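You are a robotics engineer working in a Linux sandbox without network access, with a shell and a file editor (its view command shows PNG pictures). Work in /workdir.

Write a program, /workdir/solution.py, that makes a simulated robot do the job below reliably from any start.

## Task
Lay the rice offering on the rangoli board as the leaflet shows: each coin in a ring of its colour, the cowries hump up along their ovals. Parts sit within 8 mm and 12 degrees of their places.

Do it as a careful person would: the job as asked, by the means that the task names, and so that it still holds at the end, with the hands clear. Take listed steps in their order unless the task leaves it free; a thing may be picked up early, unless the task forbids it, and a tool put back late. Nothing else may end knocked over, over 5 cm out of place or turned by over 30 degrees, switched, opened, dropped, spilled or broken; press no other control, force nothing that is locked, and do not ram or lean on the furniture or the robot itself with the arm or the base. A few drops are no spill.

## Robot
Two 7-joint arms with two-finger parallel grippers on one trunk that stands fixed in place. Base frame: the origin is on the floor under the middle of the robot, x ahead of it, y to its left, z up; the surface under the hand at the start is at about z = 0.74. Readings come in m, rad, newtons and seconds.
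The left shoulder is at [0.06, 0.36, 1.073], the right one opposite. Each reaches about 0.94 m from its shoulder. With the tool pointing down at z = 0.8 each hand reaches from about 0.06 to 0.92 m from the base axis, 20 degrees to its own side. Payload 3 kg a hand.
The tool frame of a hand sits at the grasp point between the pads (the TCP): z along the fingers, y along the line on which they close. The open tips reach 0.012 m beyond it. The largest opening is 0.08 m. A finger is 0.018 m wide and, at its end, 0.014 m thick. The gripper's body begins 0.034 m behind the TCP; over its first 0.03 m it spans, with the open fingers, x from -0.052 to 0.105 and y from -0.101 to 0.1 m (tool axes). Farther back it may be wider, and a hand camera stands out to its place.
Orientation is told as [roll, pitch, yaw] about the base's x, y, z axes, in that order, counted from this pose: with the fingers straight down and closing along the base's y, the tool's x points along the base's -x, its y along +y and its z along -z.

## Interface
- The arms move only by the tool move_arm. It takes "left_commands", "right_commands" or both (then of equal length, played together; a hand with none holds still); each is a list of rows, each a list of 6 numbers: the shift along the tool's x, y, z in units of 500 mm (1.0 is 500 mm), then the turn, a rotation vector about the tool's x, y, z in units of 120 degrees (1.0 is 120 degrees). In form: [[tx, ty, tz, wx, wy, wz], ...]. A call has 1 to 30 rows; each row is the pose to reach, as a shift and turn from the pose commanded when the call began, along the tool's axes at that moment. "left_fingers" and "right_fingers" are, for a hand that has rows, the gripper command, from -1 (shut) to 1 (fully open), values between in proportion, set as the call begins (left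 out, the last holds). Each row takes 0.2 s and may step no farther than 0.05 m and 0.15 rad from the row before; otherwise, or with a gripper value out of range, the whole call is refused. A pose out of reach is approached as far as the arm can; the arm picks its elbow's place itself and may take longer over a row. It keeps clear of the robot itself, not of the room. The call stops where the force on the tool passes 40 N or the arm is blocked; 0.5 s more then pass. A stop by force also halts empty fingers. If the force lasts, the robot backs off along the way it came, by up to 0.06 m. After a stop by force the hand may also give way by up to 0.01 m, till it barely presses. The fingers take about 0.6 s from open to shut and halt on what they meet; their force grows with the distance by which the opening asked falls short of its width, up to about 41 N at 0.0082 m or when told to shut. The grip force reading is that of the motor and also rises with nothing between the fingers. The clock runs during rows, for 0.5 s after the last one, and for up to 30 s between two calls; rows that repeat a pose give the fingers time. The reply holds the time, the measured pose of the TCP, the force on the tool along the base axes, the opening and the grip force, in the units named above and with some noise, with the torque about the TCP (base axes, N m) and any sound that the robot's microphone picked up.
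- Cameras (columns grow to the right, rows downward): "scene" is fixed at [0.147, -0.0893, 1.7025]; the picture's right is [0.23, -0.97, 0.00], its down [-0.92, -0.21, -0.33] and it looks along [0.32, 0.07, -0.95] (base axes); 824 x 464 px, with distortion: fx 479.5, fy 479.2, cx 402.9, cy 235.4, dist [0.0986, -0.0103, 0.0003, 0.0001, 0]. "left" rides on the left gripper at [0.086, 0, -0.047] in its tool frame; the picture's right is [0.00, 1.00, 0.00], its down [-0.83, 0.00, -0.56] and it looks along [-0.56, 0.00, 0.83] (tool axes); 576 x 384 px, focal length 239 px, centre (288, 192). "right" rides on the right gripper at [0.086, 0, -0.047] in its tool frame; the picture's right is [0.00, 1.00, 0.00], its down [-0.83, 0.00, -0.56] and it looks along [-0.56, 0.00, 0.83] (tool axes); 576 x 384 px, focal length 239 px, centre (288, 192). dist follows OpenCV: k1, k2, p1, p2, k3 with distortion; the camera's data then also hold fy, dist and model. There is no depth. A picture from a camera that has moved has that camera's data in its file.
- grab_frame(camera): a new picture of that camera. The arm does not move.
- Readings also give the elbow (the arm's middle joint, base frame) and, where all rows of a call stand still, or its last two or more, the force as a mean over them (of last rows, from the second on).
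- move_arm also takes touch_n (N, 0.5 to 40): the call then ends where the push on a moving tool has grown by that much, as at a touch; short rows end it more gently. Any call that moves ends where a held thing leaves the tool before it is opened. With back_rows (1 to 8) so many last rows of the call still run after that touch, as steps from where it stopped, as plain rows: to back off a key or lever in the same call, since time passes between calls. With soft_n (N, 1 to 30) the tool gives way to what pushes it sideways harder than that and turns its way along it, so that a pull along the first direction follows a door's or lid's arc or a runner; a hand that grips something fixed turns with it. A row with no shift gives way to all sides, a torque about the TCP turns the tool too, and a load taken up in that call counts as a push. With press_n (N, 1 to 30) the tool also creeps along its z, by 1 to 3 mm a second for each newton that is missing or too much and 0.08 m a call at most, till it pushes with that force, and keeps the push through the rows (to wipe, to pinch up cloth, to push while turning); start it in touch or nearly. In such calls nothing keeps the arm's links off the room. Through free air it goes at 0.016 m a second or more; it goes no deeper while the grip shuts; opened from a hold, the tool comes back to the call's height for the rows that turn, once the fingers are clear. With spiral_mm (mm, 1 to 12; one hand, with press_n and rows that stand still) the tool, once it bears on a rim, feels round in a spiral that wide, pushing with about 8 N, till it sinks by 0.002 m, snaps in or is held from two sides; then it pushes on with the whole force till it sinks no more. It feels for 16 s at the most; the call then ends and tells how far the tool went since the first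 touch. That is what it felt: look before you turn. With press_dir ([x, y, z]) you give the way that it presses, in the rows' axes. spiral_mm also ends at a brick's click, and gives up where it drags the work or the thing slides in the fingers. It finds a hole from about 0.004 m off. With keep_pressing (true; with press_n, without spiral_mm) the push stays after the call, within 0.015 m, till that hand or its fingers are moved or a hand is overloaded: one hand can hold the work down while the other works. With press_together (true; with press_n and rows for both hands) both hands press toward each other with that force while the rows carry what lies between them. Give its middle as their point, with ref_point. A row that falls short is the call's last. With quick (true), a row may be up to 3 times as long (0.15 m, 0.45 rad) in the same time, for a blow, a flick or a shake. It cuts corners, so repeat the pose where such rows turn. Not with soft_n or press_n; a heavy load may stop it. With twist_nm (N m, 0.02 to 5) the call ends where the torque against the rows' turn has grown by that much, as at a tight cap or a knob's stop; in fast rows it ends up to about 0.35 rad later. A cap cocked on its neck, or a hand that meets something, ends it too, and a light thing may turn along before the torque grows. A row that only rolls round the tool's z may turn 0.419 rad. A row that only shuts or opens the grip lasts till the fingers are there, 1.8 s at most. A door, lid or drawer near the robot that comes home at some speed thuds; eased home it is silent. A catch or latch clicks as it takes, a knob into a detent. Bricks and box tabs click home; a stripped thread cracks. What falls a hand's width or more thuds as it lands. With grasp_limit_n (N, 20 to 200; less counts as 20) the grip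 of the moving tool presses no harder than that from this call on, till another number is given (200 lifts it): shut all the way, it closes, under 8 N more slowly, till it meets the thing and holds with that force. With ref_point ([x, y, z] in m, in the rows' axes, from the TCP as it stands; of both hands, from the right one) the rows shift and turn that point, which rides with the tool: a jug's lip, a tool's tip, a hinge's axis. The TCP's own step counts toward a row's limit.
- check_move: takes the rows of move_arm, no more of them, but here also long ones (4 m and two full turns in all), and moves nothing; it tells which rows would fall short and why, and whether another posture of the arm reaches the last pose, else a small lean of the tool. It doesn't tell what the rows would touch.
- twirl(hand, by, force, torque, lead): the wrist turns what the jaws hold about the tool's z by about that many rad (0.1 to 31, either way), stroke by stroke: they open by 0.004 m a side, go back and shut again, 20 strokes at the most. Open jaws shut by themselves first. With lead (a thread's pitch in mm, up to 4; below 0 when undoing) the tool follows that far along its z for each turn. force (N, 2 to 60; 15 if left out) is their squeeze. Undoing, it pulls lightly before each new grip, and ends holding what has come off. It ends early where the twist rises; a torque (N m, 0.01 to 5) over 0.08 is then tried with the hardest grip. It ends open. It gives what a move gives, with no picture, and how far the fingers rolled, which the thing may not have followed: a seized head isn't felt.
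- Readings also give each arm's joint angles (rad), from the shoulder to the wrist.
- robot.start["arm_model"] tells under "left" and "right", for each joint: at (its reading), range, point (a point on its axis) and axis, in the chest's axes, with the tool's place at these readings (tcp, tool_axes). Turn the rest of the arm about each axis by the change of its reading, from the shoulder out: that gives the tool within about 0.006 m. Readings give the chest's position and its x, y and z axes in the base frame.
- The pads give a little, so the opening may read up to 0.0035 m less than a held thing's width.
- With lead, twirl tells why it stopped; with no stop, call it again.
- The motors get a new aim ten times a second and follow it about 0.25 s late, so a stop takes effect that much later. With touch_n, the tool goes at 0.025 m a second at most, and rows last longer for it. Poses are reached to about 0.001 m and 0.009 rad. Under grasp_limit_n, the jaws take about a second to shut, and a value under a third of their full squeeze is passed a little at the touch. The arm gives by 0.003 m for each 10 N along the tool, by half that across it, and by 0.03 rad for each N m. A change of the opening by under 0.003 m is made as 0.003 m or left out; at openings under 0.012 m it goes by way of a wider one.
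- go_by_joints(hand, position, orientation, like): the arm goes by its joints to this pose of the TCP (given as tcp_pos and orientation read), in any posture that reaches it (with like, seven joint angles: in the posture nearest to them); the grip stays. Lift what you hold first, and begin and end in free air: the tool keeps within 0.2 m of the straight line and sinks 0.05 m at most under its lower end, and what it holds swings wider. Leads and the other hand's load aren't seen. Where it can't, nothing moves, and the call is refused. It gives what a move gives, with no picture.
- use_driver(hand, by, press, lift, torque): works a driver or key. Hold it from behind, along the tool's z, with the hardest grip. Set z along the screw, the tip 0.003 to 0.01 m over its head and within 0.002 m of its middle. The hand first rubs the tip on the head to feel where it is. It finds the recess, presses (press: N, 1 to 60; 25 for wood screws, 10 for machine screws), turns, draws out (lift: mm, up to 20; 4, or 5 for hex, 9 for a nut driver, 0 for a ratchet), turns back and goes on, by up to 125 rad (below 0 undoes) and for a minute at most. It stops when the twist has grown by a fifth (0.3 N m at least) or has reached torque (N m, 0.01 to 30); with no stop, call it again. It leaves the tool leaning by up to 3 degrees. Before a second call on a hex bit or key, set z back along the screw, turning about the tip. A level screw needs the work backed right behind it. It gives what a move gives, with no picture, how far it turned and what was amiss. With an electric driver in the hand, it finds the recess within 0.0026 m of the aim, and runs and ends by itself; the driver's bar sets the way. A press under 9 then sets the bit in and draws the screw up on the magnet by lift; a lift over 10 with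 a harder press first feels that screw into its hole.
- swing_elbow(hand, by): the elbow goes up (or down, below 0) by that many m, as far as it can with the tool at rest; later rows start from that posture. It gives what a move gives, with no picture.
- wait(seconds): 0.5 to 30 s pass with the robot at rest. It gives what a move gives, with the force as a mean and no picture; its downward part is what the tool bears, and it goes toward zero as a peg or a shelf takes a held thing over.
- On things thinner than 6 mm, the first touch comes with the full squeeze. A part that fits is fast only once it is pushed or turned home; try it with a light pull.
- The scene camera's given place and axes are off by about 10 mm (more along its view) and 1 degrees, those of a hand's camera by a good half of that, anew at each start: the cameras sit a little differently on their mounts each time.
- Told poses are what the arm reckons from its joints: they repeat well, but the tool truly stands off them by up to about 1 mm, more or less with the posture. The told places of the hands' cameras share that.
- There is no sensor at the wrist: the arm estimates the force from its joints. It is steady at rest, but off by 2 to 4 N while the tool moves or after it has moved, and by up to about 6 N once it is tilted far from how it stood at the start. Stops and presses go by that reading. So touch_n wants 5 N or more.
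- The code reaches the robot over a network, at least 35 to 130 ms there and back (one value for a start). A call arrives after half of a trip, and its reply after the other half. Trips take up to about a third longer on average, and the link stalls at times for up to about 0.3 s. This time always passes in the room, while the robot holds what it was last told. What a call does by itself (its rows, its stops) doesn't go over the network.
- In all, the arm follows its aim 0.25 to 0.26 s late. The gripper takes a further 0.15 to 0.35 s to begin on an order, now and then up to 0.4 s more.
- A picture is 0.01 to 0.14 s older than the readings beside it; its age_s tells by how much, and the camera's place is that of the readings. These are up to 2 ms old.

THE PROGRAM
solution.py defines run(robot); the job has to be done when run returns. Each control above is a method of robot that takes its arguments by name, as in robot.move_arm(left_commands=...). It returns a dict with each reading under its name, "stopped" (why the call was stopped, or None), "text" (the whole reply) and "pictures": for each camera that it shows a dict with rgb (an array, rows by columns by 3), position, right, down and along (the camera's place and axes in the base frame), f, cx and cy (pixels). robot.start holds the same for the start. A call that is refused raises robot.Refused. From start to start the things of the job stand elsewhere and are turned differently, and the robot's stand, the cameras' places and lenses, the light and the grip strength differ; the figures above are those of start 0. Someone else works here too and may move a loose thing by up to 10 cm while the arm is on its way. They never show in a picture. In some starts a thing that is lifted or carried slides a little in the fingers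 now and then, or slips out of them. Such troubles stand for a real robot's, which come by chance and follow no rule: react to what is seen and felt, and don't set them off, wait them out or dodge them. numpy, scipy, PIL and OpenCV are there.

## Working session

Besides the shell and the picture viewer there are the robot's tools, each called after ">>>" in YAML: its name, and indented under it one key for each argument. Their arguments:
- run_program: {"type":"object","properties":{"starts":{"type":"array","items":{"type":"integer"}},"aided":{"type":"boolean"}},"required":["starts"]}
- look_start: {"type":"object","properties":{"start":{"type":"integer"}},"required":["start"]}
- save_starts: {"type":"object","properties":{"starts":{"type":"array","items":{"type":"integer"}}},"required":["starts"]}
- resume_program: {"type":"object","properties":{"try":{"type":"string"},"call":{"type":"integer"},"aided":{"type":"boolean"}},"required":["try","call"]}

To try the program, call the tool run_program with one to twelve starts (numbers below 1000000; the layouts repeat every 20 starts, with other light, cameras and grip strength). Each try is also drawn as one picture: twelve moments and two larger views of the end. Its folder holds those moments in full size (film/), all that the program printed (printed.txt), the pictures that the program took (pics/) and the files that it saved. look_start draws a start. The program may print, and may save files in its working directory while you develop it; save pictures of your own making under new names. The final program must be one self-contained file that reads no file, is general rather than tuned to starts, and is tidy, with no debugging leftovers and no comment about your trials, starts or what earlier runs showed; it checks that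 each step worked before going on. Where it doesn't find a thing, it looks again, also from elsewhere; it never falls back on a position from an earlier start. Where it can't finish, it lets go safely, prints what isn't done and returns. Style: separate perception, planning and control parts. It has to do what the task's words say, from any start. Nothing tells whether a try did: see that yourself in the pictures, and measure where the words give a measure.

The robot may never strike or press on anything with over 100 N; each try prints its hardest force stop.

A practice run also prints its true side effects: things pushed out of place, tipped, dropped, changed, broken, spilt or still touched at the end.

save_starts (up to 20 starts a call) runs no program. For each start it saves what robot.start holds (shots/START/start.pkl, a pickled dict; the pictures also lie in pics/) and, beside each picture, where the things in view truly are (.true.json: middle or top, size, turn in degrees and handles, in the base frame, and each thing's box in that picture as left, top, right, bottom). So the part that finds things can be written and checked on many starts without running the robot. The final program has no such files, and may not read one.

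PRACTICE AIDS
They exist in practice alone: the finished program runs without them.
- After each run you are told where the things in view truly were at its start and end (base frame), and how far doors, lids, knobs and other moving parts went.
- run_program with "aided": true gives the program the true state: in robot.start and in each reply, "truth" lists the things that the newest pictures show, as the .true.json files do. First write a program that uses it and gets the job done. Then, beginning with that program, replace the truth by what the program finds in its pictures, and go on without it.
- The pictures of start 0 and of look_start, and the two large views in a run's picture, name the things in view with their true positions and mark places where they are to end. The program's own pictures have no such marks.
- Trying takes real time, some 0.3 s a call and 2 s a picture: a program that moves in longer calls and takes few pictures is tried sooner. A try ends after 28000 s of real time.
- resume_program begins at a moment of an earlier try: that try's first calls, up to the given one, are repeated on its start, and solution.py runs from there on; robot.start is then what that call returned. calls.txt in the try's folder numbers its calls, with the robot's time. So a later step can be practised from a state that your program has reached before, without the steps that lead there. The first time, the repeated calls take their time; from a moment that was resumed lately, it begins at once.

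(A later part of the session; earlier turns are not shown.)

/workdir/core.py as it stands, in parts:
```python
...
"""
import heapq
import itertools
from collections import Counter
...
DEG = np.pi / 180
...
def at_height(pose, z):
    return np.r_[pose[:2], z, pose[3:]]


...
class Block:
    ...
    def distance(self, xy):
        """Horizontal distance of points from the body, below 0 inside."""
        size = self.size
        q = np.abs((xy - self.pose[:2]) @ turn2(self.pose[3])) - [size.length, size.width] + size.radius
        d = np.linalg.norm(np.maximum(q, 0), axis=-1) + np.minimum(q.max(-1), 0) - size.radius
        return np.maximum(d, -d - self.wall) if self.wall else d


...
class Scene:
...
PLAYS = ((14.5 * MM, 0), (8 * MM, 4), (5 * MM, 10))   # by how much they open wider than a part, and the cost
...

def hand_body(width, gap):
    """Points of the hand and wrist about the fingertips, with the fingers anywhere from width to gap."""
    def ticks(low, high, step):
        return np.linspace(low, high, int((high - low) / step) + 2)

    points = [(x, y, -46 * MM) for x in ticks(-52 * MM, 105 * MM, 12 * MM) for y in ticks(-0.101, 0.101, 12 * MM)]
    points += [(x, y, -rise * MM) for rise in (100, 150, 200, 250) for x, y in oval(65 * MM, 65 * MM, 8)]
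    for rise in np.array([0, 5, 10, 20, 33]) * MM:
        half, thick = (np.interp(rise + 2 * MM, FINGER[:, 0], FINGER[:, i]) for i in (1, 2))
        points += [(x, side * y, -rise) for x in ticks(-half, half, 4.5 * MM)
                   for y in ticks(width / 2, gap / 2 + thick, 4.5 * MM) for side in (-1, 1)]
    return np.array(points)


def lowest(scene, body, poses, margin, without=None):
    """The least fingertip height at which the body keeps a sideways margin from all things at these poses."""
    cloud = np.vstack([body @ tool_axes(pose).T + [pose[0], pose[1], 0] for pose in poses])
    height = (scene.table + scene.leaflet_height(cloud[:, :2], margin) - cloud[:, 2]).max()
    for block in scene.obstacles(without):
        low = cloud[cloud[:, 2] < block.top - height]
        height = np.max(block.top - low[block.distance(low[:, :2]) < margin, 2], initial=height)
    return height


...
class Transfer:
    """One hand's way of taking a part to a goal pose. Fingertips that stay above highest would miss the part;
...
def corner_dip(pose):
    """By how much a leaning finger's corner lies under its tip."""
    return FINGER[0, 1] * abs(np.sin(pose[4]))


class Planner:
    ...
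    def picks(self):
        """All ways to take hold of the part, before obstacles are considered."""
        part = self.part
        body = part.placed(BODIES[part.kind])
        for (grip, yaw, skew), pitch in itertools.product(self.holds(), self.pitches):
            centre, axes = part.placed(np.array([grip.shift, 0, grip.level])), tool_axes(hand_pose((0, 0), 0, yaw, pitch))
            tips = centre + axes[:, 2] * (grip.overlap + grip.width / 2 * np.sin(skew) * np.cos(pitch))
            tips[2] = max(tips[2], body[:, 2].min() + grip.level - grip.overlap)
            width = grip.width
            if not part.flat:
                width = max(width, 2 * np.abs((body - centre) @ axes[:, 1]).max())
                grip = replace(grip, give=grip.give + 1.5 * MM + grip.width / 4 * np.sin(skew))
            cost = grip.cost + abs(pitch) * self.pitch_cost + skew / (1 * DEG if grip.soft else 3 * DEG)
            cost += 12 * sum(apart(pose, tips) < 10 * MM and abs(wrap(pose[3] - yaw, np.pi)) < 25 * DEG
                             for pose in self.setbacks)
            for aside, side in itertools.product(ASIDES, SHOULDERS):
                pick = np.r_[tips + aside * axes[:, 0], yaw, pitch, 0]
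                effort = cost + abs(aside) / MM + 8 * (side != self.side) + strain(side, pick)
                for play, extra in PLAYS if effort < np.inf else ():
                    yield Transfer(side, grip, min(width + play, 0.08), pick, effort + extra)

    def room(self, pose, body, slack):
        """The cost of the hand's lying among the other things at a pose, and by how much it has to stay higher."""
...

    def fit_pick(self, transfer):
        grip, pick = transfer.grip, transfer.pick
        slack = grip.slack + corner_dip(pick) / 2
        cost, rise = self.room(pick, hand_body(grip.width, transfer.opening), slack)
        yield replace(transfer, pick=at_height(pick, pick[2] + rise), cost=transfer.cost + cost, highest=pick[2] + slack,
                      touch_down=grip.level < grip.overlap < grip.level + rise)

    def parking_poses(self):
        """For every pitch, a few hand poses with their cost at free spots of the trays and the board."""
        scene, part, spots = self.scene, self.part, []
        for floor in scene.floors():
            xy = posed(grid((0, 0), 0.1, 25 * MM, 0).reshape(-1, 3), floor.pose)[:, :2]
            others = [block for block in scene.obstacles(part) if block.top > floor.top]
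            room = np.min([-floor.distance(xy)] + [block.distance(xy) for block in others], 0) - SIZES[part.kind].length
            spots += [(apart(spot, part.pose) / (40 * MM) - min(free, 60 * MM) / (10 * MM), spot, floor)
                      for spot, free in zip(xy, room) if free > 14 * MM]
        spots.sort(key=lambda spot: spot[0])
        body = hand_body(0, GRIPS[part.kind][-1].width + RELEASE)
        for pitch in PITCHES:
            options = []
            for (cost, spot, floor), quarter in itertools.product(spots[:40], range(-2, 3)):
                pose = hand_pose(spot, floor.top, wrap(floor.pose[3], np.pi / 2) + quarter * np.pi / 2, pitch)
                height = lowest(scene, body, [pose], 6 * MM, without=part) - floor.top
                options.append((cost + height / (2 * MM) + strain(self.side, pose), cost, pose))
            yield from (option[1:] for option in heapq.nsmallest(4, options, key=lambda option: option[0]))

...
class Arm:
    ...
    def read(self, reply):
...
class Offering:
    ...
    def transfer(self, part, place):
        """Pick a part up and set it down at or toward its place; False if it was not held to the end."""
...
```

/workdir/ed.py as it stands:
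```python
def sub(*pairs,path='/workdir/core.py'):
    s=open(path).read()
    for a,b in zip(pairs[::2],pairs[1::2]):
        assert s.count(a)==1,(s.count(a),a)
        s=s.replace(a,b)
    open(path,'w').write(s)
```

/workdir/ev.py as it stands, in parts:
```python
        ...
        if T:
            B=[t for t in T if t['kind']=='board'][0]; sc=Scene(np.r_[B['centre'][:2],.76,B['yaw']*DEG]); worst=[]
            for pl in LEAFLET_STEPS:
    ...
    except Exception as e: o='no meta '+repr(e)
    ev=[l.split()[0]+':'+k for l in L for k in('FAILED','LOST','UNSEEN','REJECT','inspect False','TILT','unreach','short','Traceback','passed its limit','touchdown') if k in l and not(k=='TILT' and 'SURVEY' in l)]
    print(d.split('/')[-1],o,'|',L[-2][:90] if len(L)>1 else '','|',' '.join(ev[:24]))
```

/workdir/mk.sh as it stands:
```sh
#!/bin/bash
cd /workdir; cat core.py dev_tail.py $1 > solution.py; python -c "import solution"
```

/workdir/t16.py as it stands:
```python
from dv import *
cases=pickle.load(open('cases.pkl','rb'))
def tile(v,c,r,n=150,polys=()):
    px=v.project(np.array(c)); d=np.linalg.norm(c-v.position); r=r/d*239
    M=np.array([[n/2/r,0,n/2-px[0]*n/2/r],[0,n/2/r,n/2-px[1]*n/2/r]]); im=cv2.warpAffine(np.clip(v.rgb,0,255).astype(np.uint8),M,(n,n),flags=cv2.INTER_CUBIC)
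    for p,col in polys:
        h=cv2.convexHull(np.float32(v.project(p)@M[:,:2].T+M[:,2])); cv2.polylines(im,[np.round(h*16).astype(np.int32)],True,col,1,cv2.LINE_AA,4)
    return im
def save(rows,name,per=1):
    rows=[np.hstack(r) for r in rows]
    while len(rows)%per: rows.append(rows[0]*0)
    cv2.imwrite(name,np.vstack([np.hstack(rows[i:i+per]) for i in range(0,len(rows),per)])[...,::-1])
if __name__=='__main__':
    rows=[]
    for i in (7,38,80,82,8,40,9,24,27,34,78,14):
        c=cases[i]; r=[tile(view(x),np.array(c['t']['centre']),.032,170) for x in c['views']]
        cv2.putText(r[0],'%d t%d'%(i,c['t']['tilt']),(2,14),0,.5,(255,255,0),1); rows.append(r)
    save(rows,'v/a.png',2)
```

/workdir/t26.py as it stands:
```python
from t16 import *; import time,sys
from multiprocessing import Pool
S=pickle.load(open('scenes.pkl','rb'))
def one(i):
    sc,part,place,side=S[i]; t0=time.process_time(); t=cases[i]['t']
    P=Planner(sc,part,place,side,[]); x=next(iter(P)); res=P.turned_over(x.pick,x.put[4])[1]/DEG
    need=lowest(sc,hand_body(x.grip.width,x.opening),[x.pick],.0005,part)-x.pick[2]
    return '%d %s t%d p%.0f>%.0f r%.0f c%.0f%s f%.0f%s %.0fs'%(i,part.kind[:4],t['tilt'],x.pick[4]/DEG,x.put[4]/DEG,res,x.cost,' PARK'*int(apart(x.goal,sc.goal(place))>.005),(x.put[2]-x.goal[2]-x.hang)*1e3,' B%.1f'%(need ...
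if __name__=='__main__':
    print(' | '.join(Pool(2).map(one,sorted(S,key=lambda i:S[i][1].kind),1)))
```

```bash
cd /workdir && python - <<'E'
from ed import sub
def cut(a,b,new):
    s=open('core.py').read(); i=s.index(a); j=s.index(b,i); open('core.py','w').write(s[:i]+new+s[j:])
sub('''                for play, extra in PLAYS if effort < np.inf else ():
                    yield Transfer(side, grip, min(width + play, 0.08), pick, effort + extra)
''','''                yield Transfer(side, grip, width, pick, effort)
''','import heapq\n','import functools\nimport heapq\n','def hand_body(width, gap):','@functools.lru_cache(maxsize=256)\ndef hand_body(width, gap):',
'''                width = max(width, 2 * np.abs((body - centre) @ axes[:, 1]).max())
''','''                width = max(width, round(2 * np.abs((body - centre) @ axes[:, 1]).max(), 3))
''','''        low = cloud[cloud[:, 2] < block.top - height]
        height = np.max(block.top - low[block.distance(low[:, :2]) < margin, 2], initial=height)
''','''        low = cloud[cloud[:, 2] < block.top - height]
        if len(low):
            height = np.max(block.top - low[block.distance(low[:, :2]) < margin, 2], initial=height)
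''')
cut('    def fit_pick(self','    def parking_poses','''    def fit_pick(self, transfer):
        grip, pick, choices = transfer.grip, transfer.pick, []
        slack = grip.slack + corner_dip(pick) / 2
        for play, extra in PLAYS:
            if not choices or min(choices)[0] > extra:
                opening = min(transfer.opening + play, 0.08)
                cost, rise = self.room(pick, hand_body(grip.width, opening), slack)
                choices.append((cost + extra, rise, opening))
        cost, rise, opening = min(choices)
        yield replace(transfer, opening=opening, pick=at_height(pick, pick[2] + rise), cost=transfer.cost + cost,
                      highest=pick[2] + slack, touch_down=grip.level < grip.overlap < grip.level + rise)

''')
E
time python t26.py; cat t11.py | head -30
```

```text
8 blos t90 p10>-34 r61 c88 PARK f1 14s | 9 blos t180 p0>58 r122 c123 PARK f0 19s | 24 blos t180 p-22>76 r80 c103 PARK f12 21s | 39 blos t180 p0>58 r121 c123 PARK f5 20s | 40 blos t90 p0>76 r14 c24 f0 4s | 59 blos t180 p68>-34 r80 c77 PARK f0 19s | 3 cowr t20 p-22>0 r5 c22 f5 4s | 4 cowr t28 p10>-16 r3 c24 f0 5s | 14 cowr t38 p-8>30 r1 c21 f2 4s | 18 cowr t20 p-22>0 r6 c21 f5 4s | 19 cowr t28 p10>-16 r1 c26 f4 7s | 20 cowr t26 p46>30 r14 c81 f0 B0.5 17s | 27 cowr t127 p38>-34 r63 c128 PARK f0 B0.5 6s | 34 cowr t122 p38>-34 r50 c48 PARK f0 16s | 35 cowr t11 p0>0 r0 c4 f0 0s | 52 cowr t26 p46>20 r7 c35 f0 12s | 76 cowr t11 p0>0 r0 c7 f0 0s | 78 cowr t122 p20>-28 r74 c50 PARK f0 16s | 89 cowr t27 p-16>0 r13 c24 f7 5s | 90 cowr t32 p-22>0 r10 c23 f7 4s | 7 cup t23 p0>20 r4 c3 f0 2s | 38 cup t84 p-22>58 r7 c9 f0 2s | 30 gold t17 p0>-16 r8 c30 f3 13s | 41 gold t18 p10>-8 r2 c23 f4 9s | 48 gold t19 p38>20 r6 c83 f0 B1.4 12s | 68 gold t29 p10>-16 r2 c6 f4 1s | 69 gold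 t23 p30>20 r20 c35 f0 12s | 88 gold t30 p20>38 r11 c14 f6 4s | 15 leaf t6 p0>-8 r2 c19 f3 4s | 37 leaf t8 p0>-8 r1 c10 f4 1s | 56 leaf t6 p20>20 r3 c12 f3 2s | 74 leaf t22 p-22>-16 r21 c32 f0 3s | 93 leaf t2 p0>0 r2 c10 f2 1s | 2 silv t32 p-8>20 r6 c19 f5 10s | 11 silv t28 p30>0 r2 c9 f0 2s | 17 silv t29 p20>-8 r3 c9 f2 3s | 43 silv t16 p30>10 r1 c8 f2 4s | 50 silv t9 p0>-8 r5 c6 f3 3s | 51 silv t24 p20>-8 r3 c3 f2 1s | 61 silv t21 p-22>0 r1 c3 f1 1s | 5 stoo t17 p0>20 r5 c8 f0 0s | 29 stoo t11 p0>10 r3 c2 f0 0s | 47 stoo t21 p0>0 r12 c9 f0 0s | 87 stoo t12 p0>10 r17 c16 f0 0s
from core import *; import pickle,glob,time
for f in sorted(glob.glob('v/scene*.pkl'))[:6]:
    sc=pickle.load(open(f,'rb')); o=[]; t0=time.time(); sc.doubts=[]; sc.leaflet=sc.board[:2]+[.16,0]
    for pl in LEAFLET_STEPS:
        part=sc.part_for(pl); t=next(iter(Planner(sc,part,pl,'left',[])))
        o.append('%s%s %.0f>%.0f%s c%.0f z%.1f/%.1f%s'%(t.side[0],pl.kind[:3],t.pick[3]/DEG,t.put[3]/DEG,' l%.0f'%(t.pick[4]/DEG) if t.pick[4] else '',t.cost,(t.pick[2]-part.pose[2])*1e3,(t.put[2]-t.goal[2])*1e3,' TD'*int(t.touch_down)+' RELAY'*int(apart(t.goal,sc.goal(pl))>.01)))
        part.pose=sc.goal(pl); sc.loose.remove(part); sc.laid[pl]=part
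    print(f[7:9],'%.1fs'%(time.time()-t0),'; '.join(o))
real	2m26.558s
user	4m50.182s
sys	0m0.207s
```

```bash
cd /workdir && python t11.py | cut -c1-520 | head -3; python - <<'E'
from ed import sub
sub("sc=Scene(np.r_[B['centre'][:2],.76,B['yaw']*DEG])","sc=Scene(np.r_[B['centre'][:2],.76,B['yaw']*DEG],None)","'passed its limit','touchdown'","'passed its limit','touchdown','swing','note'",path='ev.py')
E
./mk.sh
```

```text
22 3.4s lgol 30>32 c1 z-1.5/0.4; lgol -30>-28 c1 z-1.5/0.4; lsil 45>2 c1 z-1.5/0.4; lsil -30>-28 c1 z-1.5/0.4; lcow -2>1 c8 z1.5/1.5; lcow 89>1 c5 z1.5/1.5; lcow -89>1 c5 z1.5/1.5; lcow -90>-89 c1 z1.5/1.5; rsto 77>91 c2 z17.0/17.0; rlea 77>91 c5 z-3.5/0.4; rcup -60>-46 l-6 c3 z9.0/9.0; rblo 30>89 c1 z1.5/1.5; rblo 45>104 c6 z2.4/2.4
40 4.3s lgol 0>1 c4 z-1.5/0.4; lgol -45>-44 c1 z-1.5/0.4; lsil 0>1 c1 z-1.5/0.4; lsil -30>-29 c1 z-1.5/0.4; lcow -2>0 c11 z1.5/1.5; lcow 87>0 c5 z1.5/1.5; lcow 90>0 c5 z1.5/1.5; lcow -91>-90 c1 z1.5/1.5; rsto 92>90 c1 z17.0/17.0; rlea 93>90 c5 z-3.5/0.4; rcup -30>-32 c3 z12.4/12.4; rblo 45>88 c1 z1.5/1.5; rblo 60>103 c6 z2.4/2.4
41 3.7s lgol -45>-9 c1 z-1.5/0.4; lgol 30>21 c1 z-1.5/0.4; lsil 45>36 c1 z-1.5/0.4; lsil 30>21 c1 z-1.5/0.4; lcow -1>-9 c8 z1.5/1.5; lcow -88>-9 c5 z1.5/1.5; lcow -90>-9 c2 z1.5/1.5; lcow -88>-99 c2 z1.5/1.5; rsto 90>81 c1 z17.0/17.0; rlea 91>81 c5 z-3.5/0.4; rcup 30>20 c3 z12.4/12.4; rblo 45>80 c3 z2.4/2.4; rblo 90>80 c6 z2.4/2.4
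```

>>> run_program:
  starts: [100,101,102,103,104,105,106,107,108,109]
  aided: true

```text
start 100: the program ran to its end; ended at 477 s after 255 calls; force stops 0; side effects: none; picture: runs/027_start100/film.png
truly, at the start (base frame, m): painted rangoli board middle [0.559, -0.031, 0.75], turned -90.0 degrees; large gold coin middle [0.451, 0.263, 0.755], turned -91.0 degrees; large gold coin middle [0.555, 0.261, 0.755], turned -91.0 degrees; large silver coin middle [0.607, 0.26, 0.755], turned -91.0 degrees; large silver coin middle [0.503, 0.262, 0.755], turned -91.0 degrees; large money cowrie middle [0.45, 0.192, 0.753], turned -91.0 degrees; large money cowrie middle [0.502, 0.19, 0.753], turned 89.0 degrees; large money cowrie middle [0.554, 0.189, 0.753], turned -91.0 degrees; large money cowrie middle [0.606, 0.187, 0.753], turned 89.0 degrees; double jasmine blossom middle [0.43, -0.302, 0.753], turned -87.0 degrees; double jasmine blossom middle [0.432, -0.35, 0.753], turned -87.0 degrees; oblong brass stool middle [0.575, -0.289, 0.76], turned -87.0 degrees; narrow betel leaf middle [0.503, -0.292, 0.754], turned -87.0 degrees; heaped rice cup middle [0.427, -0.248, 0.759], turned -87.0 degrees; leaf and flower tray middle [0.508, -0.292, 0.748], turned -87.0 degrees; coin and shell tray middle [0.528, 0.226, 0.747], turned -91.0 degrees
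truly, at the end (base frame, m): painted rangoli board middle [0.559, -0.031, 0.75], turned -90.0 degrees; large gold coin middle [0.464, 0.063, 0.761], turned -90.0 degrees; large gold coin middle [0.65, 0.062, 0.761], turned -91.0 degrees; large silver coin middle [0.653, -0.125, 0.761], turned -90.0 degrees; large silver coin middle [0.467, -0.125, 0.761], turned -90.0 degrees; large money cowrie middle [0.46, -0.031, 0.769], turned -91.0 degrees; large money cowrie middle [0.559, 0.069, 0.769], turned 0.0 degrees; large money cowrie middle [0.56, -0.13, 0.769], turned -180.0 degrees; large money cowrie middle [0.66, -0.029, 0.769], turned 92.0 degrees; double jasmine blossom middle [0.56, -0.068, 0.799], turned -45.0 degrees; double jasmine blossom middle [0.559, 0.008, 0.799], turned -92.0 degrees; oblong brass stool middle [0.558, -0.029, 0.775], turned -90.0 degrees; narrow betel leaf middle [0.561, -0.034, 0.787], turned -89.0 degrees; heaped rice cup middle [0.56, -0.031, 0.806], turned -90.0 degrees; leaf and flower tray middle [0.508, -0.292, 0.748], turned -87.0 degrees; coin and shell tray middle [0.528, 0.226, 0.747], turned -91.0 degrees
The offering is laid.

start 101: the program ran to its end; ended at 478 s after 268 calls; force stops 0; side effects: none; picture: runs/027_start101/film.png
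truly, at the start (base frame, m): painted rangoli board middle [0.541, -0.025, 0.75], turned -99.0 degrees; large gold coin middle [0.453, 0.268, 0.755], turned -90.0 degrees; large gold coin middle [0.557, 0.269, 0.755], turned -90.0 degrees; large silver coin middle [0.609, 0.269, 0.755], turned -90.0 degrees; large silver coin middle [0.505, 0.268, 0.755], turned -90.0 degrees; large money cowrie middle [0.454, 0.196, 0.753], turned -90.0 degrees; large money cowrie middle [0.506, 0.196, 0.753], turned 90.0 degrees; large money cowrie middle [0.558, 0.197, 0.753], turned -90.0 degrees; large money cowrie middle [0.61, 0.197, 0.753], turned 90.0 degrees; double jasmine blossom middle [0.417, -0.306, 0.753], turned -90.0 degrees; double jasmine blossom middle [0.417, -0.354, 0.753], turned -90.0 degrees; oblong brass stool middle [0.563, -0.299, 0.76], turned -90.0 degrees; narrow betel leaf middle [0.491, -0.299, 0.754], turned -90.0 degrees; heaped rice cup middle [0.417, -0.252, 0.759], turned -90.0 degrees; leaf and flower tray middle [0.495, -0.299, 0.748], turned -90.0 degrees; coin and shell tray middle [0.532, 0.233, 0.747], turned -90.0 degrees
truly, at the end (base frame, m): painted rangoli board middle [0.541, -0.025, 0.75], turned -99.0 degrees; large gold coin middle [0.463, 0.083, 0.761], turned -99.0 degrees; large gold coin middle [0.648, 0.053, 0.761], turned -99.0 degrees; large silver coin middle [0.617, -0.133, 0.761], turned -99.0 degrees; large silver coin middle [0.432, -0.101, 0.761], turned -99.0 degrees; large money cowrie middle [0.443, -0.007, 0.769], turned -100.0 degrees; large money cowrie middle [0.525, -0.122, 0.769], turned 172.0 degrees; large money cowrie middle [0.557, 0.073, 0.769], turned -10.0 degrees; large money cowrie middle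 [0.64, -0.04, 0.769], turned 81.0 degrees; double jasmine blossom middle [0.535, -0.062, 0.799], turned -56.0 degrees; double jasmine blossom middle [0.547, 0.012, 0.799], turned -101.0 degrees; oblong brass stool middle [0.541, -0.024, 0.775], turned -100.0 degrees; narrow betel leaf middle [0.542, -0.029, 0.787], turned -100.0 degrees; heaped rice cup middle [0.542, -0.024, 0.806], turned -101.0 degrees; leaf and flower tray middle [0.495, -0.299, 0.748], turned -90.0 degrees; coin and shell tray middle [0.532, 0.233, 0.747], turned -90.0 degrees
The offering is laid.

start 102: the program ran to its end; ended at 644 s after 318 calls; force stops 0; side effects: none; picture: runs/027_start102/film.png
truly, at the start (base frame, m): painted rangoli board middle [0.509, 0.001, 0.75], turned -89.0 degrees; large gold coin middle [0.377, 0.268, 0.755], turned -91.0 degrees; large gold coin middle [0.481, 0.267, 0.755], turned -91.0 degrees; large silver coin middle [0.533, 0.266, 0.755], turned -91.0 degrees; large silver coin middle [0.429, 0.267, 0.755], turned -91.0 degrees; large money cowrie middle [0.375, 0.197, 0.753], turned -91.0 degrees; large money cowrie middle [0.427, 0.195, 0.753], turned 89.0 degrees; large money cowrie middle [0.479, 0.195, 0.753], turned -91.0 degrees; large money cowrie middle [0.531, 0.193, 0.753], turned 89.0 degrees; double jasmine blossom middle [0.396, -0.256, 0.753], turned -103.0 degrees; double jasmine blossom middle [0.385, -0.303, 0.753], turned -103.0 degrees; oblong brass stool middle [0.54, -0.284, 0.76], turned -103.0 degrees; narrow betel leaf middle [0.469, -0.267, 0.754], turned -103.0 degrees; heaped rice cup middle [0.408, -0.204, 0.759], turned -103.0 degrees; leaf and flower tray middle [0.473, -0.268, 0.748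], turned -103.0 degrees; rice offering leaflet middle [0.755, -0.034, 0.873], turned -89.0 degrees
truly, at the end (base frame, m): painted rangoli board middle [0.509, 0.001, 0.75], turned -89.0 degrees; large gold coin middle [0.414, 0.093, 0.761], turned -89.0 degrees; large gold coin middle [0.602, 0.096, 0.761], turned -134.0 degrees; large silver coin middle [0.604, -0.091, 0.761], turned -134.0 degrees; large silver coin middle [0.417, -0.094, 0.761], turned -90.0 degrees; large money cowrie middle [0.409, -0.001, 0.769], turned -90.0 degrees; large money cowrie middle [0.51, -0.099, 0.769], turned -180.0 degrees; large money cowrie middle [0.609, 0.003, 0.769], turned -87.0 degrees; large money cowrie middle [0.508, 0.101, 0.769], turned -178.0 degrees; double jasmine blossom middle [0.509, -0.036, 0.799], turned -45.0 degrees; double jasmine blossom middle [0.508, 0.042, 0.799], turned -44.0 degrees; oblong brass stool middle [0.509, 0.003, 0.775], turned -90.0 degrees; narrow betel leaf middle [0.51, -0.002, 0.787], turned -89.0 degrees; heaped rice cup middle [0.509, 0.002, 0.806], turned -89.0 degrees; leaf and flower tray middle [0.473, -0.268, 0.748], turned -103.0 degrees; coin and shell tray middle [0.454, 0.231, 0.747], turned -91.0 degrees
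The offering is laid.

start 103: the program ran to its end; ended at 713 s after 353 calls; force stops 0; side effects: none; picture: runs/027_start103/film.png
truly, at the start (base frame, m): painted rangoli board middle [0.502, 0.069, 0.75], turned -95.0 degrees; large gold coin middle [0.387, 0.366, 0.755], turned -90.0 degrees; large gold coin middle [0.491, 0.366, 0.755], turned -90.0 degrees; large silver coin middle [0.543, 0.366, 0.755], turned -90.0 degrees; large silver coin middle [0.439, 0.366, 0.755], turned -90.0 degrees; large money cowrie middle [0.387, 0.295, 0.753], turned -90.0 degrees; large money cowrie middle [0.439, 0.294, 0.753], turned 90.0 degrees; large money cowrie middle [0.491, 0.295, 0.753], turned -90.0 degrees; large money cowrie middle [0.543, 0.294, 0.753], turned 90.0 degrees; double jasmine blossom middle [0.378, -0.187, 0.753], turned -95.0 degrees; double jasmine blossom middle [0.373, -0.234, 0.753], turned -95.0 degrees; oblong brass stool middle [0.524, -0.195, 0.76], turned -95.0 degrees; narrow betel leaf middle [0.452, -0.188, 0.754], turned -95.0 degrees; heaped rice cup middle [0.383, -0.133, 0.759], turned -95.0 degrees; coin and shell tray middle [0.465, 0.33, 0.747], turned -90.0 degrees; leaf and flower tray middle [0.456, -0.188, 0.748], turned -95.0 degrees
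truly, at the end (base frame, m): painted rangoli board middle [0.502, 0.069, 0.75], turned -95.0 degrees; large gold coin middle [0.418, 0.171, 0.761], turned -95.0 degrees; large gold coin middle [0.604, 0.154, 0.761], turned -94.0 degrees; large silver coin middle [0.588, -0.032, 0.761], turned -49.0 degrees; large silver coin middle [0.402, -0.015, 0.761], turned -137.0 degrees; large money cowrie middle [0.402, 0.078, 0.769], turned -94.0 degrees; large money cowrie middle [0.51, 0.168, 0.769], turned 175.0 degrees; large money cowrie middle [0.493, -0.029, 0.769], turned -5.0 degrees; double jasmine blossom middle [0.499, 0.032, 0.799], turned -140.0 degrees; double jasmine blossom middle [0.504, 0.109, 0.799], turned -163.0 degrees; oblong brass stool middle [0.502, 0.069, 0.775], turned -95.0 degrees; narrow betel leaf middle [0.502, 0.064, 0.787], turned -95.0 degrees; heaped rice cup middle [0.5, 0.069, 0.806], turned -97.0 degrees; coin and shell tray middle [0.464, 0.33, 0.747], turned -90.0 degrees; leaf and flower tray middle [0.456, -0.188, 0.748], turned -95.0 degrees
The offering is laid.

start 104: the program ran to its end; ended at 610 s after 319 calls; force stops 0; side effects: none; picture: runs/027_start104/film.png
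truly, at the start (base frame, m): painted rangoli board middle [0.536, 0.019, 0.75], turned -86.0 degrees; large gold coin middle [0.412, 0.312, 0.755], turned -90.0 degrees; large gold coin middle [0.516, 0.312, 0.755], turned -90.0 degrees; large silver coin middle [0.568, 0.312, 0.755], turned -90.0 degrees; large silver coin middle [0.464, 0.312, 0.755], turned -90.0 degrees; large money cowrie middle [0.412, 0.241, 0.753], turned -90.0 degrees; large money cowrie middle [0.464, 0.24, 0.753], turned 90.0 degrees; large money cowrie middle [0.516, 0.24, 0.753], turned -90.0 degrees; large money cowrie middle [0.568, 0.239, 0.753], turned 90.0 degrees; double jasmine blossom middle [0.458, -0.27, 0.753], turned -85.0 degrees; double jasmine blossom middle [0.462, -0.318, 0.753], turned -85.0 degrees; oblong brass stool middle [0.603, -0.251, 0.76], turned -85.0 degrees; narrow betel leaf middle [0.531, -0.258, 0.754], turned -85.0 degrees; heaped rice cup middle [0.453, -0.216, 0.759], turned -85.0 degrees; leaf and flower tray middle [0.535, -0.257, 0.748], turned -85.0 degrees; coin and shell tray middle [0.49, 0.276, 0.747], turned -90.0 degrees
truly, at the end (base frame, m): painted rangoli board middle [0.536, 0.019, 0.75], turned -86.0 degrees; large gold coin middle [0.436, 0.107, 0.761], turned -87.0 degrees; large gold coin middle [0.623, 0.119, 0.761], turned -87.0 degrees; large silver coin middle [0.636, -0.067, 0.761], turned -42.0 degrees; large silver coin middle [0.446, -0.081, 0.761], turned -81.0 degrees; large money cowrie middle [0.436, 0.012, 0.769], turned -85.0 degrees; large money cowrie middle [0.528, 0.118, 0.769], turned 3.0 degrees; large money cowrie middle [0.54, -0.081, 0.769], turned -175.0 degrees; large money cowrie middle [0.636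, 0.026, 0.769], turned 94.0 degrees; double jasmine blossom middle [0.533, 0.055, 0.799], turned -42.0 degrees; double jasmine blossom middle [0.538, -0.02, 0.799], turned -91.0 degrees; oblong brass stool middle [0.536, 0.019, 0.775], turned -87.0 degrees; narrow betel leaf middle [0.534, 0.014, 0.787], turned -86.0 degrees; heaped rice cup middle [0.535, 0.019, 0.806], turned -86.0 degrees; coin and shell tray middle [0.49, 0.276, 0.747], turned -90.0 degrees; leaf and flower tray middle [0.535, -0.257, 0.748], turned -85.0 degrees
The offering is laid.

start 105: the program ran to its end; ended at 577 s after 288 calls; force stops 0; side effects: none; picture: runs/027_start105/film.png
truly, at the start (base frame, m): painted rangoli board middle [0.58, -0.034, 0.75], turned -88.0 degrees; large gold coin middle [0.487, 0.266, 0.755], turned -90.0 degrees; large gold coin middle [0.591, 0.266, 0.755], turned -90.0 degrees; large silver coin middle [0.643, 0.266, 0.755], turned -90.0 degrees; large silver coin middle [0.539, 0.266, 0.755], turned -90.0 degrees; large money cowrie middle [0.487, 0.195, 0.753], turned -90.0 degrees; large money cowrie middle [0.539, 0.194, 0.753], turned 90.0 degrees; large money cowrie middle [0.591, 0.195, 0.753], turned -90.0 degrees; large money cowrie middle [0.643, 0.194, 0.753], turned 90.0 degrees; double jasmine blossom middle [0.5, -0.299, 0.753], turned -96.0 degrees; double jasmine blossom middle [0.494, -0.347, 0.753], turned -96.0 degrees; oblong brass stool middle [0.646, -0.31, 0.76], turned -96.0 degrees; narrow betel leaf middle [0.574, -0.301, 0.754], turned -96.0 degrees; heaped rice cup middle [0.506, -0.246, 0.759], turned -96.0 degrees; coin and shell tray middle [0.565, 0.23, 0.747], turned -90.0 degrees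; leaf and flower tray middle [0.578, -0.302, 0.748], turned -96.0 degrees
truly, at the end (base frame, m): painted rangoli board middle [0.58, -0.034, 0.75], turned -88.0 degrees; large gold coin middle [0.483, 0.057, 0.761], turned -95.0 degrees; large gold coin middle [0.671, 0.063, 0.761], turned -141.0 degrees; large silver coin middle [0.677, -0.124, 0.761], turned -133.0 degrees; large silver coin middle [0.489, -0.13, 0.761], turned -89.0 degrees; large money cowrie middle [0.481, -0.038, 0.769], turned -89.0 degrees; large money cowrie middle [0.578, 0.067, 0.769], turned 5.0 degrees; large money cowrie middle [0.583, -0.133, 0.769], turned -179.0 degrees; large money cowrie middle [0.68, -0.031, 0.769], turned 92.0 degrees; double jasmine blossom middle [0.582, -0.071, 0.799], turned -134.0 degrees; double jasmine blossom middle [0.58, 0.005, 0.799], turned -133.0 degrees; oblong brass stool middle [0.581, -0.033, 0.775], turned -88.0 degrees; narrow betel leaf middle [0.58, -0.038, 0.787], turned -89.0 degrees; heaped rice cup middle [0.581, -0.033, 0.806], turned -88.0 degrees; leaf and flower tray middle [0.578, -0.302, 0.748], turned -96.0 degrees; coin and shell tray middle [0.565, 0.23, 0.747], turned -90.0 degrees
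The offering is laid.

start 106: the program ran to its end; ended at 498 s after 267 calls; force stops 0; side effects: none; picture: runs/027_start106/film.png
truly, at the start (base frame, m): painted rangoli board middle [0.649, 0.007, 0.75], turned -90.0 degrees; large gold coin middle [0.53, 0.299, 0.755], turned -80.0 degrees; large gold coin middle [0.633, 0.317, 0.755], turned -80.0 degrees; large silver coin middle [0.684, 0.326, 0.755], turned -80.0 degrees; large silver coin middle [0.582, 0.308, 0.755], turned -80.0 degrees; large money cowrie middle [0.543, 0.228, 0.753], turned -80.0 degrees; large money cowrie middle [0.594, 0.237, 0.753], turned 100.0 degrees; large money cowrie middle [0.645, 0.246, 0.753], turned -80.0 degrees; large money cowrie middle [0.697, 0.255, 0.753], turned 100.0 degrees; double jasmine blossom middle [0.55, -0.259, 0.753], turned -84.0 degrees; double jasmine blossom middle [0.555, -0.307, 0.753], turned -84.0 degrees; oblong brass stool middle [0.694, -0.237, 0.76], turned -84.0 degrees; narrow betel leaf middle [0.622, -0.245, 0.754], turned -84.0 degrees; heaped rice cup middle [0.544, -0.206, 0.759], turned -84.0 degrees; coin and shell tray middle [0.613, 0.277, 0.747], turned -80.0 degrees; leaf and flower tray middle [0.627, -0.245, 0.748], turned -84.0 degrees
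truly, at the end (base frame, m): painted rangoli board middle [0.649, 0.007, 0.75], turned -90.0 degrees; large gold coin middle [0.556, 0.101, 0.761], turned -89.0 degrees; large gold coin middle [0.743, 0.099, 0.761], turned -45.0 degrees; large silver coin middle [0.742, -0.088, 0.761], turned -90.0 degrees; large silver coin middle [0.555, -0.086, 0.761], turned -85.0 degrees; large money cowrie middle [0.549, 0.008, 0.769], turned -91.0 degrees; large money cowrie middle [0.648, -0.094, 0.769], turned 180.0 degrees; large money cowrie middle [0.648, 0.105, 0.769], turned 0.0 degrees; large money cowrie middle [0.75, 0.006, 0.769], turned 89.0 degrees; double jasmine blossom middle [0.648, -0.033, 0.799], turned -46.0 degrees; double jasmine blossom middle [0.648, 0.042, 0.799], turned -91.0 degrees; oblong brass stool middle [0.649, 0.006, 0.775], turned -91.0 degrees; narrow betel leaf middle [0.649, 0.001, 0.787], turned -90.0 degrees; heaped rice cup middle [0.65, 0.006, 0.806], turned -90.0 degrees; coin and shell tray middle [0.613, 0.277, 0.747], turned -80.0 degrees; leaf and flower tray middle [0.627, -0.245, 0.748], turned -84.0 degrees
The offering is laid.

start 107: the program ran to its end; ended at 454 s after 250 calls; force stops 0; side effects: none; picture: runs/027_start107/film.png
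truly, at the start (base frame, m): painted rangoli board middle [0.496, -0.031, 0.75], turned -93.0 degrees; large gold coin middle [0.364, 0.248, 0.755], turned -80.0 degrees; large gold coin middle [0.466, 0.267, 0.755], turned -80.0 degrees; large silver coin middle [0.517, 0.276, 0.755], turned -80.0 degrees; large silver coin middle [0.415, 0.257, 0.755], turned -80.0 degrees; large money cowrie middle [0.377, 0.178, 0.753], turned -80.0 degrees; large money cowrie middle [0.428, 0.186, 0.753], turned 100.0 degrees; large money cowrie middle [0.479, 0.196, 0.753], turned -80.0 degrees; large money cowrie middle [0.53, 0.205, 0.753], turned 100.0 degrees; double jasmine blossom middle [0.409, -0.291, 0.753], turned -94.0 degrees; double jasmine blossom middle [0.406, -0.339, 0.753], turned -94.0 degrees; oblong brass stool middle [0.556, -0.295, 0.76], turned -94.0 degrees; narrow betel leaf middle [0.484, -0.29, 0.754], turned -94.0 degrees; heaped rice cup middle [0.413, -0.237, 0.759], turned -94.0 degrees; coin and shell tray middle [0.447, 0.227, 0.747], turned -80.0 degrees; leaf and flower tray middle [0.488, -0.29, 0.748], turned -94.0 degrees
truly, at the end (base frame, m): painted rangoli board middle [0.496, -0.031, 0.75], turned -93.0 degrees; large gold coin middle [0.407, 0.067, 0.761], turned -92.0 degrees; large gold coin middle [0.594, 0.058, 0.761], turned -92.0 degrees; large silver coin middle [0.585, -0.129, 0.761], turned -92.0 degrees; large silver coin middle [0.399, -0.12, 0.761], turned -92.0 degrees; large money cowrie middle [0.397, -0.025, 0.769], turned -93.0 degrees; large money cowrie middle [0.492, -0.129, 0.769], turned 177.0 degrees; large money cowrie middle [0.502, 0.069, 0.769], turned -3.0 degrees; large money cowrie middle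 [0.596, -0.035, 0.769], turned 89.0 degrees; double jasmine blossom middle [0.494, -0.07, 0.799], turned -138.0 degrees; double jasmine blossom middle [0.497, 0.007, 0.799], turned -92.0 degrees; oblong brass stool middle [0.497, -0.03, 0.775], turned -92.0 degrees; narrow betel leaf middle [0.495, -0.034, 0.787], turned -93.0 degrees; heaped rice cup middle [0.496, -0.031, 0.806], turned -93.0 degrees; leaf and flower tray middle [0.488, -0.29, 0.748], turned -94.0 degrees; coin and shell tray middle [0.447, 0.227, 0.747], turned -80.0 degrees
The offering is laid.

start 108: the program ran to its end; ended at 506 s after 270 calls; force stops 0; side effects: none; picture: runs/027_start108/film.png
truly, at the start (base frame, m): painted rangoli board middle [0.646, 0.025, 0.75], turned -86.0 degrees; large gold coin middle [0.532, 0.307, 0.755], turned -84.0 degrees; large gold coin middle [0.635, 0.318, 0.755], turned -84.0 degrees; large silver coin middle [0.687, 0.323, 0.755], turned -84.0 degrees; large silver coin middle [0.583, 0.312, 0.755], turned -84.0 degrees; large money cowrie middle [0.539, 0.236, 0.753], turned -84.0 degrees; large money cowrie middle [0.591, 0.24, 0.753], turned 96.0 degrees; large money cowrie middle [0.642, 0.246, 0.753], turned -84.0 degrees; large money cowrie middle [0.694, 0.251, 0.753], turned 96.0 degrees; double jasmine blossom middle [0.531, -0.276, 0.753], turned -79.0 degrees; double jasmine blossom middle [0.541, -0.324, 0.753], turned -79.0 degrees; oblong brass stool middle [0.673, -0.242, 0.76], turned -79.0 degrees; narrow betel leaf middle [0.603, -0.256, 0.754], turned -79.0 degrees; heaped rice cup middle [0.521, -0.223, 0.759], turned -79.0 degrees; coin and shell tray middle [0.613, 0.279, 0.747], turned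 -84.0 degrees; leaf and flower tray middle [0.607, -0.256, 0.748], turned -79.0 degrees
truly, at the end (base frame, m): painted rangoli board middle [0.646, 0.025, 0.75], turned -86.0 degrees; large gold coin middle [0.547, 0.112, 0.761], turned -87.0 degrees; large gold coin middle [0.734, 0.126, 0.761], turned -40.0 degrees; large silver coin middle [0.748, -0.06, 0.761], turned -41.0 degrees; large silver coin middle [0.56, -0.074, 0.761], turned -87.0 degrees; large money cowrie middle [0.639, 0.125, 0.769], turned 4.0 degrees; large money cowrie middle [0.654, -0.074, 0.769], turned -175.0 degrees; large money cowrie middle [0.745, 0.034, 0.769], turned -86.0 degrees; large money cowrie middle [0.547, 0.018, 0.769], turned 95.0 degrees; double jasmine blossom middle [0.649, -0.013, 0.799], turned -130.0 degrees; double jasmine blossom middle [0.643, 0.063, 0.799], turned -84.0 degrees; oblong brass stool middle [0.646, 0.025, 0.775], turned -86.0 degrees; narrow betel leaf middle [0.644, 0.02, 0.787], turned -85.0 degrees; heaped rice cup middle [0.646, 0.024, 0.806], turned -86.0 degrees; coin and shell tray middle [0.613, 0.279, 0.747], turned -84.0 degrees; leaf and flower tray middle [0.607, -0.256, 0.748], turned -79.0 degrees
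The offering is laid.

start 109: the program ran to its end; ended at 508 s after 265 calls; force stops 0; side effects: none; picture: runs/027_start109/film.png
truly, at the start (base frame, m): painted rangoli board middle [0.492, -0.021, 0.75], turned -88.0 degrees; large gold coin middle [0.404, 0.254, 0.755], turned -75.0 degrees; large gold coin middle [0.505, 0.281, 0.755], turned -75.0 degrees; large silver coin middle [0.555, 0.294, 0.755], turned -75.0 degrees; large silver coin middle [0.455, 0.268, 0.755], turned -75.0 degrees; large money cowrie middle [0.423, 0.185, 0.753], turned -75.0 degrees; large money cowrie middle [0.473, 0.198, 0.753], turned 105.0 degrees; large money cowrie middle [0.523, 0.212, 0.753], turned -75.0 degrees; large money cowrie middle [0.574, 0.224, 0.753], turned 105.0 degrees; double jasmine blossom middle [0.395, -0.313, 0.753], turned -90.0 degrees; double jasmine blossom middle [0.395, -0.361, 0.753], turned -90.0 degrees; oblong brass stool middle [0.541, -0.307, 0.76], turned -90.0 degrees; narrow betel leaf middle [0.469, -0.307, 0.754], turned -90.0 degrees; heaped rice cup middle [0.395, -0.259, 0.759], turned -90.0 degrees; leaf and flower tray middle [0.473, -0.307, 0.748], turned -90.0 degrees; rice offering leaflet middle [0.772, 0.009, 0.873], turned -83.0 degrees
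truly, at the end (base frame, m): painted rangoli board middle [0.492, -0.021, 0.75], turned -88.0 degrees; large gold coin middle [0.397, 0.07, 0.761], turned -44.0 degrees; large gold coin middle [0.584, 0.075, 0.761], turned -90.0 degrees; large silver coin middle [0.401, -0.117, 0.761], turned -89.0 degrees; large silver coin middle [0.588, -0.113, 0.761], turned -89.0 degrees; large money cowrie middle [0.495, -0.12, 0.769], turned 1.0 degrees; large money cowrie middle [0.489, 0.078, 0.769], turned -178.0 degrees; large money cowrie middle [0.592, -0.018, 0.769], turned -88.0 degrees; large money cowrie middle [0.394, -0.023, 0.769], turned 92.0 degrees; double jasmine blossom middle [0.493, -0.062, 0.799], turned -133.0 degrees; double jasmine blossom middle [0.491, 0.015, 0.799], turned -88.0 degrees; oblong brass stool middle [0.492, -0.024, 0.775], turned -88.0 degrees; narrow betel leaf middle [0.493, -0.027, 0.787], turned -89.0 degrees; heaped rice cup middle [0.492, -0.022, 0.806], turned -88.0 degrees; leaf and flower tray middle [0.473, -0.307, 0.748], turned -90.0 degrees; coin and shell tray middle [0.489, 0.239, 0.747], turned -75.0 degrees
The offering is laid.
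```

```bash
cd /workdir; python ev.py 027
```

```text
027_start100 max 2.8mm (leaf) 2.0deg tilt 0 |  476 END calls 255 cpu 31 missing [] | 
027_start101 max 2.6mm (near silver coin) 1.0deg tilt 0 |  478 END calls 268 cpu 33 missing [] | 264:REJECT 266:REJECT
027_start102 max 3.0mm (blossom at the leaf's base) 2.0deg tilt 0 |  644 END calls 318 cpu 99 missing [] | 180:UNSEEN 180:inspect False 233:LOST 413:swing 418:swing 424:swing
027_start103 max 2.5mm (blossom at the leaf's base) 1.0deg tilt 0 |  712 END calls 353 cpu 103 missing [] | 170:LOST 190:TILT 191:TILT 191:TILT 191:touchdown 438:LOST 522:swing 527:swing 546:swing 569:FAILED 627:LOST
027_start104 max 3.2mm (near silver coin) 1.0deg tilt 0 |  610 END calls 319 cpu 55 missing [] | 186:LOST 204:touchdown 436:short 436:note 436:short 436:UNSEEN 436:inspect False 522:UNSEEN 522:inspect False 559:swing 563:swing 566:swing 594:swing 597:swing 604:swing 606:swing
027_start105 max 2.1mm (cowrie on the gold side) 3.0deg tilt 0 |  576 END calls 288 cpu 78 missing [] | 260:LOST 432:LOST
027_start106 max 3.2mm (blossom at the leaf's base) 1.0deg tilt 0 |  498 END calls 267 cpu 37 missing [] | 178:LOST 193:touchdown
027_start107 max 2.1mm (leaf) 2.0deg tilt 0 |  453 END calls 250 cpu 29 missing [] | 
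027_start108 max 2.8mm (far silver coin) 1.0deg tilt 0 |  506 END calls 270 cpu 45 missing [] | 188:UNSEEN 188:inspect False
027_start109 max 3.0mm (blossom at the leaf's tip) 1.0deg tilt 0 |  508 END calls 265 cpu 42 missing [] | 215:UNSEEN 215:inspect False 504:swing
```

```bash
cd /workdir && cp core.py v/core_027.py; for s in 102 103 104; do echo "--- $s"; python lg.py 027 $s | cut -c1-800; done; grep -h -B2 -A1 swing runs/027_start10{2,9}/log.txt | cut -c1-170 | head -30
```

```text
--- 102
175 == far cowrie  ; fit inspect #97 cowrie (530 203 745 262) 0.19 UNSEEN e -18 -23 z745 dyaw -12 ; inspect False (531 193 745 89) e -17 -33 z745 dyaw -5 ; ex #106 cowrie NONE ; SURVEY #109  cowrie(426 194 745 91)1.03e -0 -0 z745 dyaw 2 cowrie(478 194 745 270)1.01e -0 -0 z745 dyaw 1 cowrie(374 196 745 270)1.00e -0 -0 z745 dyaw 1 cowrie(548 226 745 93)0.99e -0 -0 z745 dyaw -1
212 == far cowrie  ; plan left (479 195 746 -1) (608 2 761 1) open 45 cost 6.6 ; pick gap 30 18.5N ; stop the held thing left the tool; the comman z780.1 ; LOST (550 88 780 0)  ; SURVEY #122  cowrie(537 101 760 286)1.03e -0 -0 z760 dyaw -7 cowrie(375 196 745 269)1.02e -0 -0 z745 dyaw 0 cowrie(427 195 745 90)1.00e -0 -0 z745 dyaw 1 cowrie(548 226 745 95)0.97e -0 -0 z745 dyaw 1
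241 == far cowrie  ; ex #132 cowrie (538 101 760 -69) tilt 0 @-180 1.49 e -0 -0 z760 dyaw -2 ; plan left (538 101 761 21) (608 2 761 1) open 45 cost 4.0 ; pick gap 30 17.9N ; fit check #145 cowrie (608 3 760 -89) 1.13 e -0 0 z760 dyaw -2 ; accept [0 0.1]
298 == cowrie on the silver side  ; ex #155 cowrie (427 195 745 90) tilt 1 @-45 1.48 e -0 -0 z745 dyaw 1 ; plan left (427 195 746 -90) (510 -98 761 1) open 36 cost 5.1 ; pick gap 21 18.2N ; fit check #167 cowrie (509 -98 760 181) 1.10 e -1 0 z760 dyaw 1 ; accept [1 0.2]
350 == cowrie on the gold side  ; ex #175 cowrie (548 227 745 94) tilt 1 @-84 1.48 e -0 0 z745 dyaw -0 ; plan left (548 227 746 -15) (507 100 761 72) open 42 cost 19.7 ; pick gap 28 18.2N ; fit check #189 cowrie (507 100 760 180) 1.08 e -0 -0 z760 dyaw -2 ; accept [0 0.6]
410 == near cowrie  ; swing [ 87.  -5. -61. 164. -13.  19. 101.] ; swing [ 90. -11. -70. 165. -29.  21.  21.] ; swing [ 53.  -3. -29. 164.  -5.  19. -89.] ; ex #200 cowrie (374 196 746 -91) tilt 3 @-62 1.42 e -0 -0 z745 dyaw 0 ; plan left (374 196 746 -91) (409 -0 761 -89) open 36 cost 1.2 ; pick gap 21 18.6N ; stop touch z762.9 ; fit check #213 cowrie (409 -0 760 -90) 1.20 e 0 1 z760 dyaw -0 ; accept [0 1.2]
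584 == blossom at the leaf's base  ; plan right (384 -304 747 45) (508 39 794 104) open 40 cost 6.0 ; pick gap 25 0.9N ; fit check #315 blossom (507 40 792 136) 0.79 e -0 -1 z792 ; accept [1 0. ] ; END calls 318 cpu 99 missing [] ; 
--- 103
153 == near silver  ; plan left (438 367 752 -30) (400 -16 760 -35) open 46 cost 0.8 ; pick gap 30 22.0N ; stop the held thing left the tool; the comman z781.0 ; LOST (425 227 781 -32)  ; SURVEY #89 f silver(427 262 745 90)1.28e 0 1 z745 TILT 17
421 == blossom at the leaf's tip  ; plan right (379 -186 746 135) (498 31 793 91) open 40 cost 1.3 ; pick gap 25 1.4N ; stop the held thing left the tool; the comman z761.1 ; LOST (378 -185 761 135)  ; SURVEY #242  blosso(373 -233 745 85)0.93e 0 0 z745 blosso(376 -184 745 85)0.89e -0 0 z745
451 == blossom at the leaf's tip  ; ex #252 blossom (377 -184 745 85) tilt 15 @-97 1.53 e 0 0 z745 ; plan right (377 -184 747 135) (498 31 794 91) open 40 cost 2.6 ; stop the held thing left the tool; the comman z748.0 ; pick gap 25 1.0N ; fit check #266 blossom (500 32 792 40) 0.97 e 1 0 z792 ; accept [2 0. ]
512 == blossom at the leaf's base  ; swing [ 76. -13. -63. 168. -33.  21.  23.] ; swing [ 82. -12. -71. 166. -32.  21. -70.] ; ex #278 blossom (373 -233 745 86) tilt 20 @-145 1.47 e 0 0 z745 ; plan right (373 -233 747 120) (504 107 794 74) open 40 cost 5.8 ; swing [  63.   -5.  -44.  165.  -10.   19. -174.] ; pick FAILED (373 -233 747 120) gap 40 0.2N ; SURVEY #296  blosso(416 -146 745 85)0.98e 1 -0 z745
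581 == blossom at the leaf's base  ; ex #306 blossom (415 -145 745 83) tilt 19 @-147 1.53 e 0 0 z745 ; plan right (415 -145 746 135) (504 107 793 92) open 40 cost 1.3 ; pick gap 25 1.0N ; stop the held thing left the tool; the comman z756.4 ; LOST (415 -145 756 135)  ; SURVEY #320  blosso(421 -142 745 85)0.92e 0 0 z745
639 == blossom at the leaf's base  ; ex #330 blossom (422 -141 745 86) tilt 15 @-134 1.50 e 1 0 z745 ; plan right (422 -141 746 135) (504 107 793 89) open 40 cost 1.4 ; pick gap 25 0.9N ; fit check #348 blossom (505 109 792 40) 0.93 e 1 0 z792 ; accept [2 0. ] ; END calls 353 cpu 103 missing [] ; 
--- 104
165 == near silver  ; plan left (463 313 752 -30) (448 -79 760 -26) open 46 cost 0.8 ; pick gap 30 17.8N ; stop the held thing left the tool; the comman z778.3 ; LOST (447 -75 778 -26)  ; SURVEY #91 f silver(452 -44 760 0)0.94e 2 0 z760 silver(458 -272 745 95)0.90e 8 -227 z760 silver(622 121 760 0)0.77e -13 188 z760
430 == blossom at the leaf's tip  ; note right hand out of reach, approached as far as the arm can: row 12 (row 12: the arm is stretched; short by 0.01 m and 0.052 rad) ; short (691 158 876 15) (684 152 875 12) ; fit inspect #233 blossom (625 130 740 0) 0.16 UNSEEN e 167 400 z745 ; inspect False (638 144 740 0) e 180 414 z745 ; ex #244 blossom NONE ; SURVEY #247  blosso(652 406 740 0)0.48e 194 676 z745 blosso(464 -317 745 95)1.06e 2 0 z745
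514 == blossom at the leaf's base  ; fit inspect #271 blossom (668 389 740 0) 0.07 UNSEEN e 130 409 z792 ; inspect False (652 406 740 0) e 114 426 z792 ; ex #281 blossom NONE ; SURVEY #283 
546 == blossom at the leaf's base  ; SURVEY #285  ; SURVEY #288  blosso(459 -270 745 95)0.76e 1 -0 z745 ; swing [ 143.  -13. -129.  123.   -6.   68.   19.] ; swing [ 148.  -15. -135.  144.  -24.   27.  -11.] ; plan right (461 -269 746 45) (532 57 793 89) open 40 cost 1.3 ; swing [ 148.  -19. -143.  151.  -40.   18.   -4.] ; stop the held thing left the tool; the comman z746.9 ; pick gap 24 0.9N ; swing [ 164.  -72. -110.  103.  -75.   67.   -8.] ; fit check #311 blossom (534 58 792 139) 0.72 e 1 3 z791 ; accept [1 0. ] ; swing [ 163.  -62. -110.  104.  -65.   66.  -11.] ; swing [ 163.  -50. -112.   97.  -31.   79.   58.] ; swing [ 164.  -48. -114.   97.  -29.   78.   57.] ; END calls 319 cpu 55 missing [] ; 
 410   accept [0.2 0.6]
 410 == near cowrie (409.3 -0.3 760.0 -89)
 413      swing [ 87.  -5. -61. 164. -13.  19. 101.]
 418      swing [ 90. -11. -70. 165. -29.  21.  21.]
 424      swing [ 53.  -3. -29. 164.  -5.  19. -89.]
 428   examine #200 cowrie (374.9 196.7 746.5 -91) tilt 3 @-62 1.42 | err -0.1 -0.3 z745 dyaw 0
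--
 502    fit review #263 blossom (493.0 -59.0 792.2 -89) 0.86 | err -0.0 3.0 z792
 502    fit review #263 blossom (491.5 15.7 792.2 -89) 1.06 | err 0.5 0.7 z792
 504      swing [ 61.  18. -28. 112.  20.  70.  23.]
 508 END calls 265 cpu 42 missing []
```

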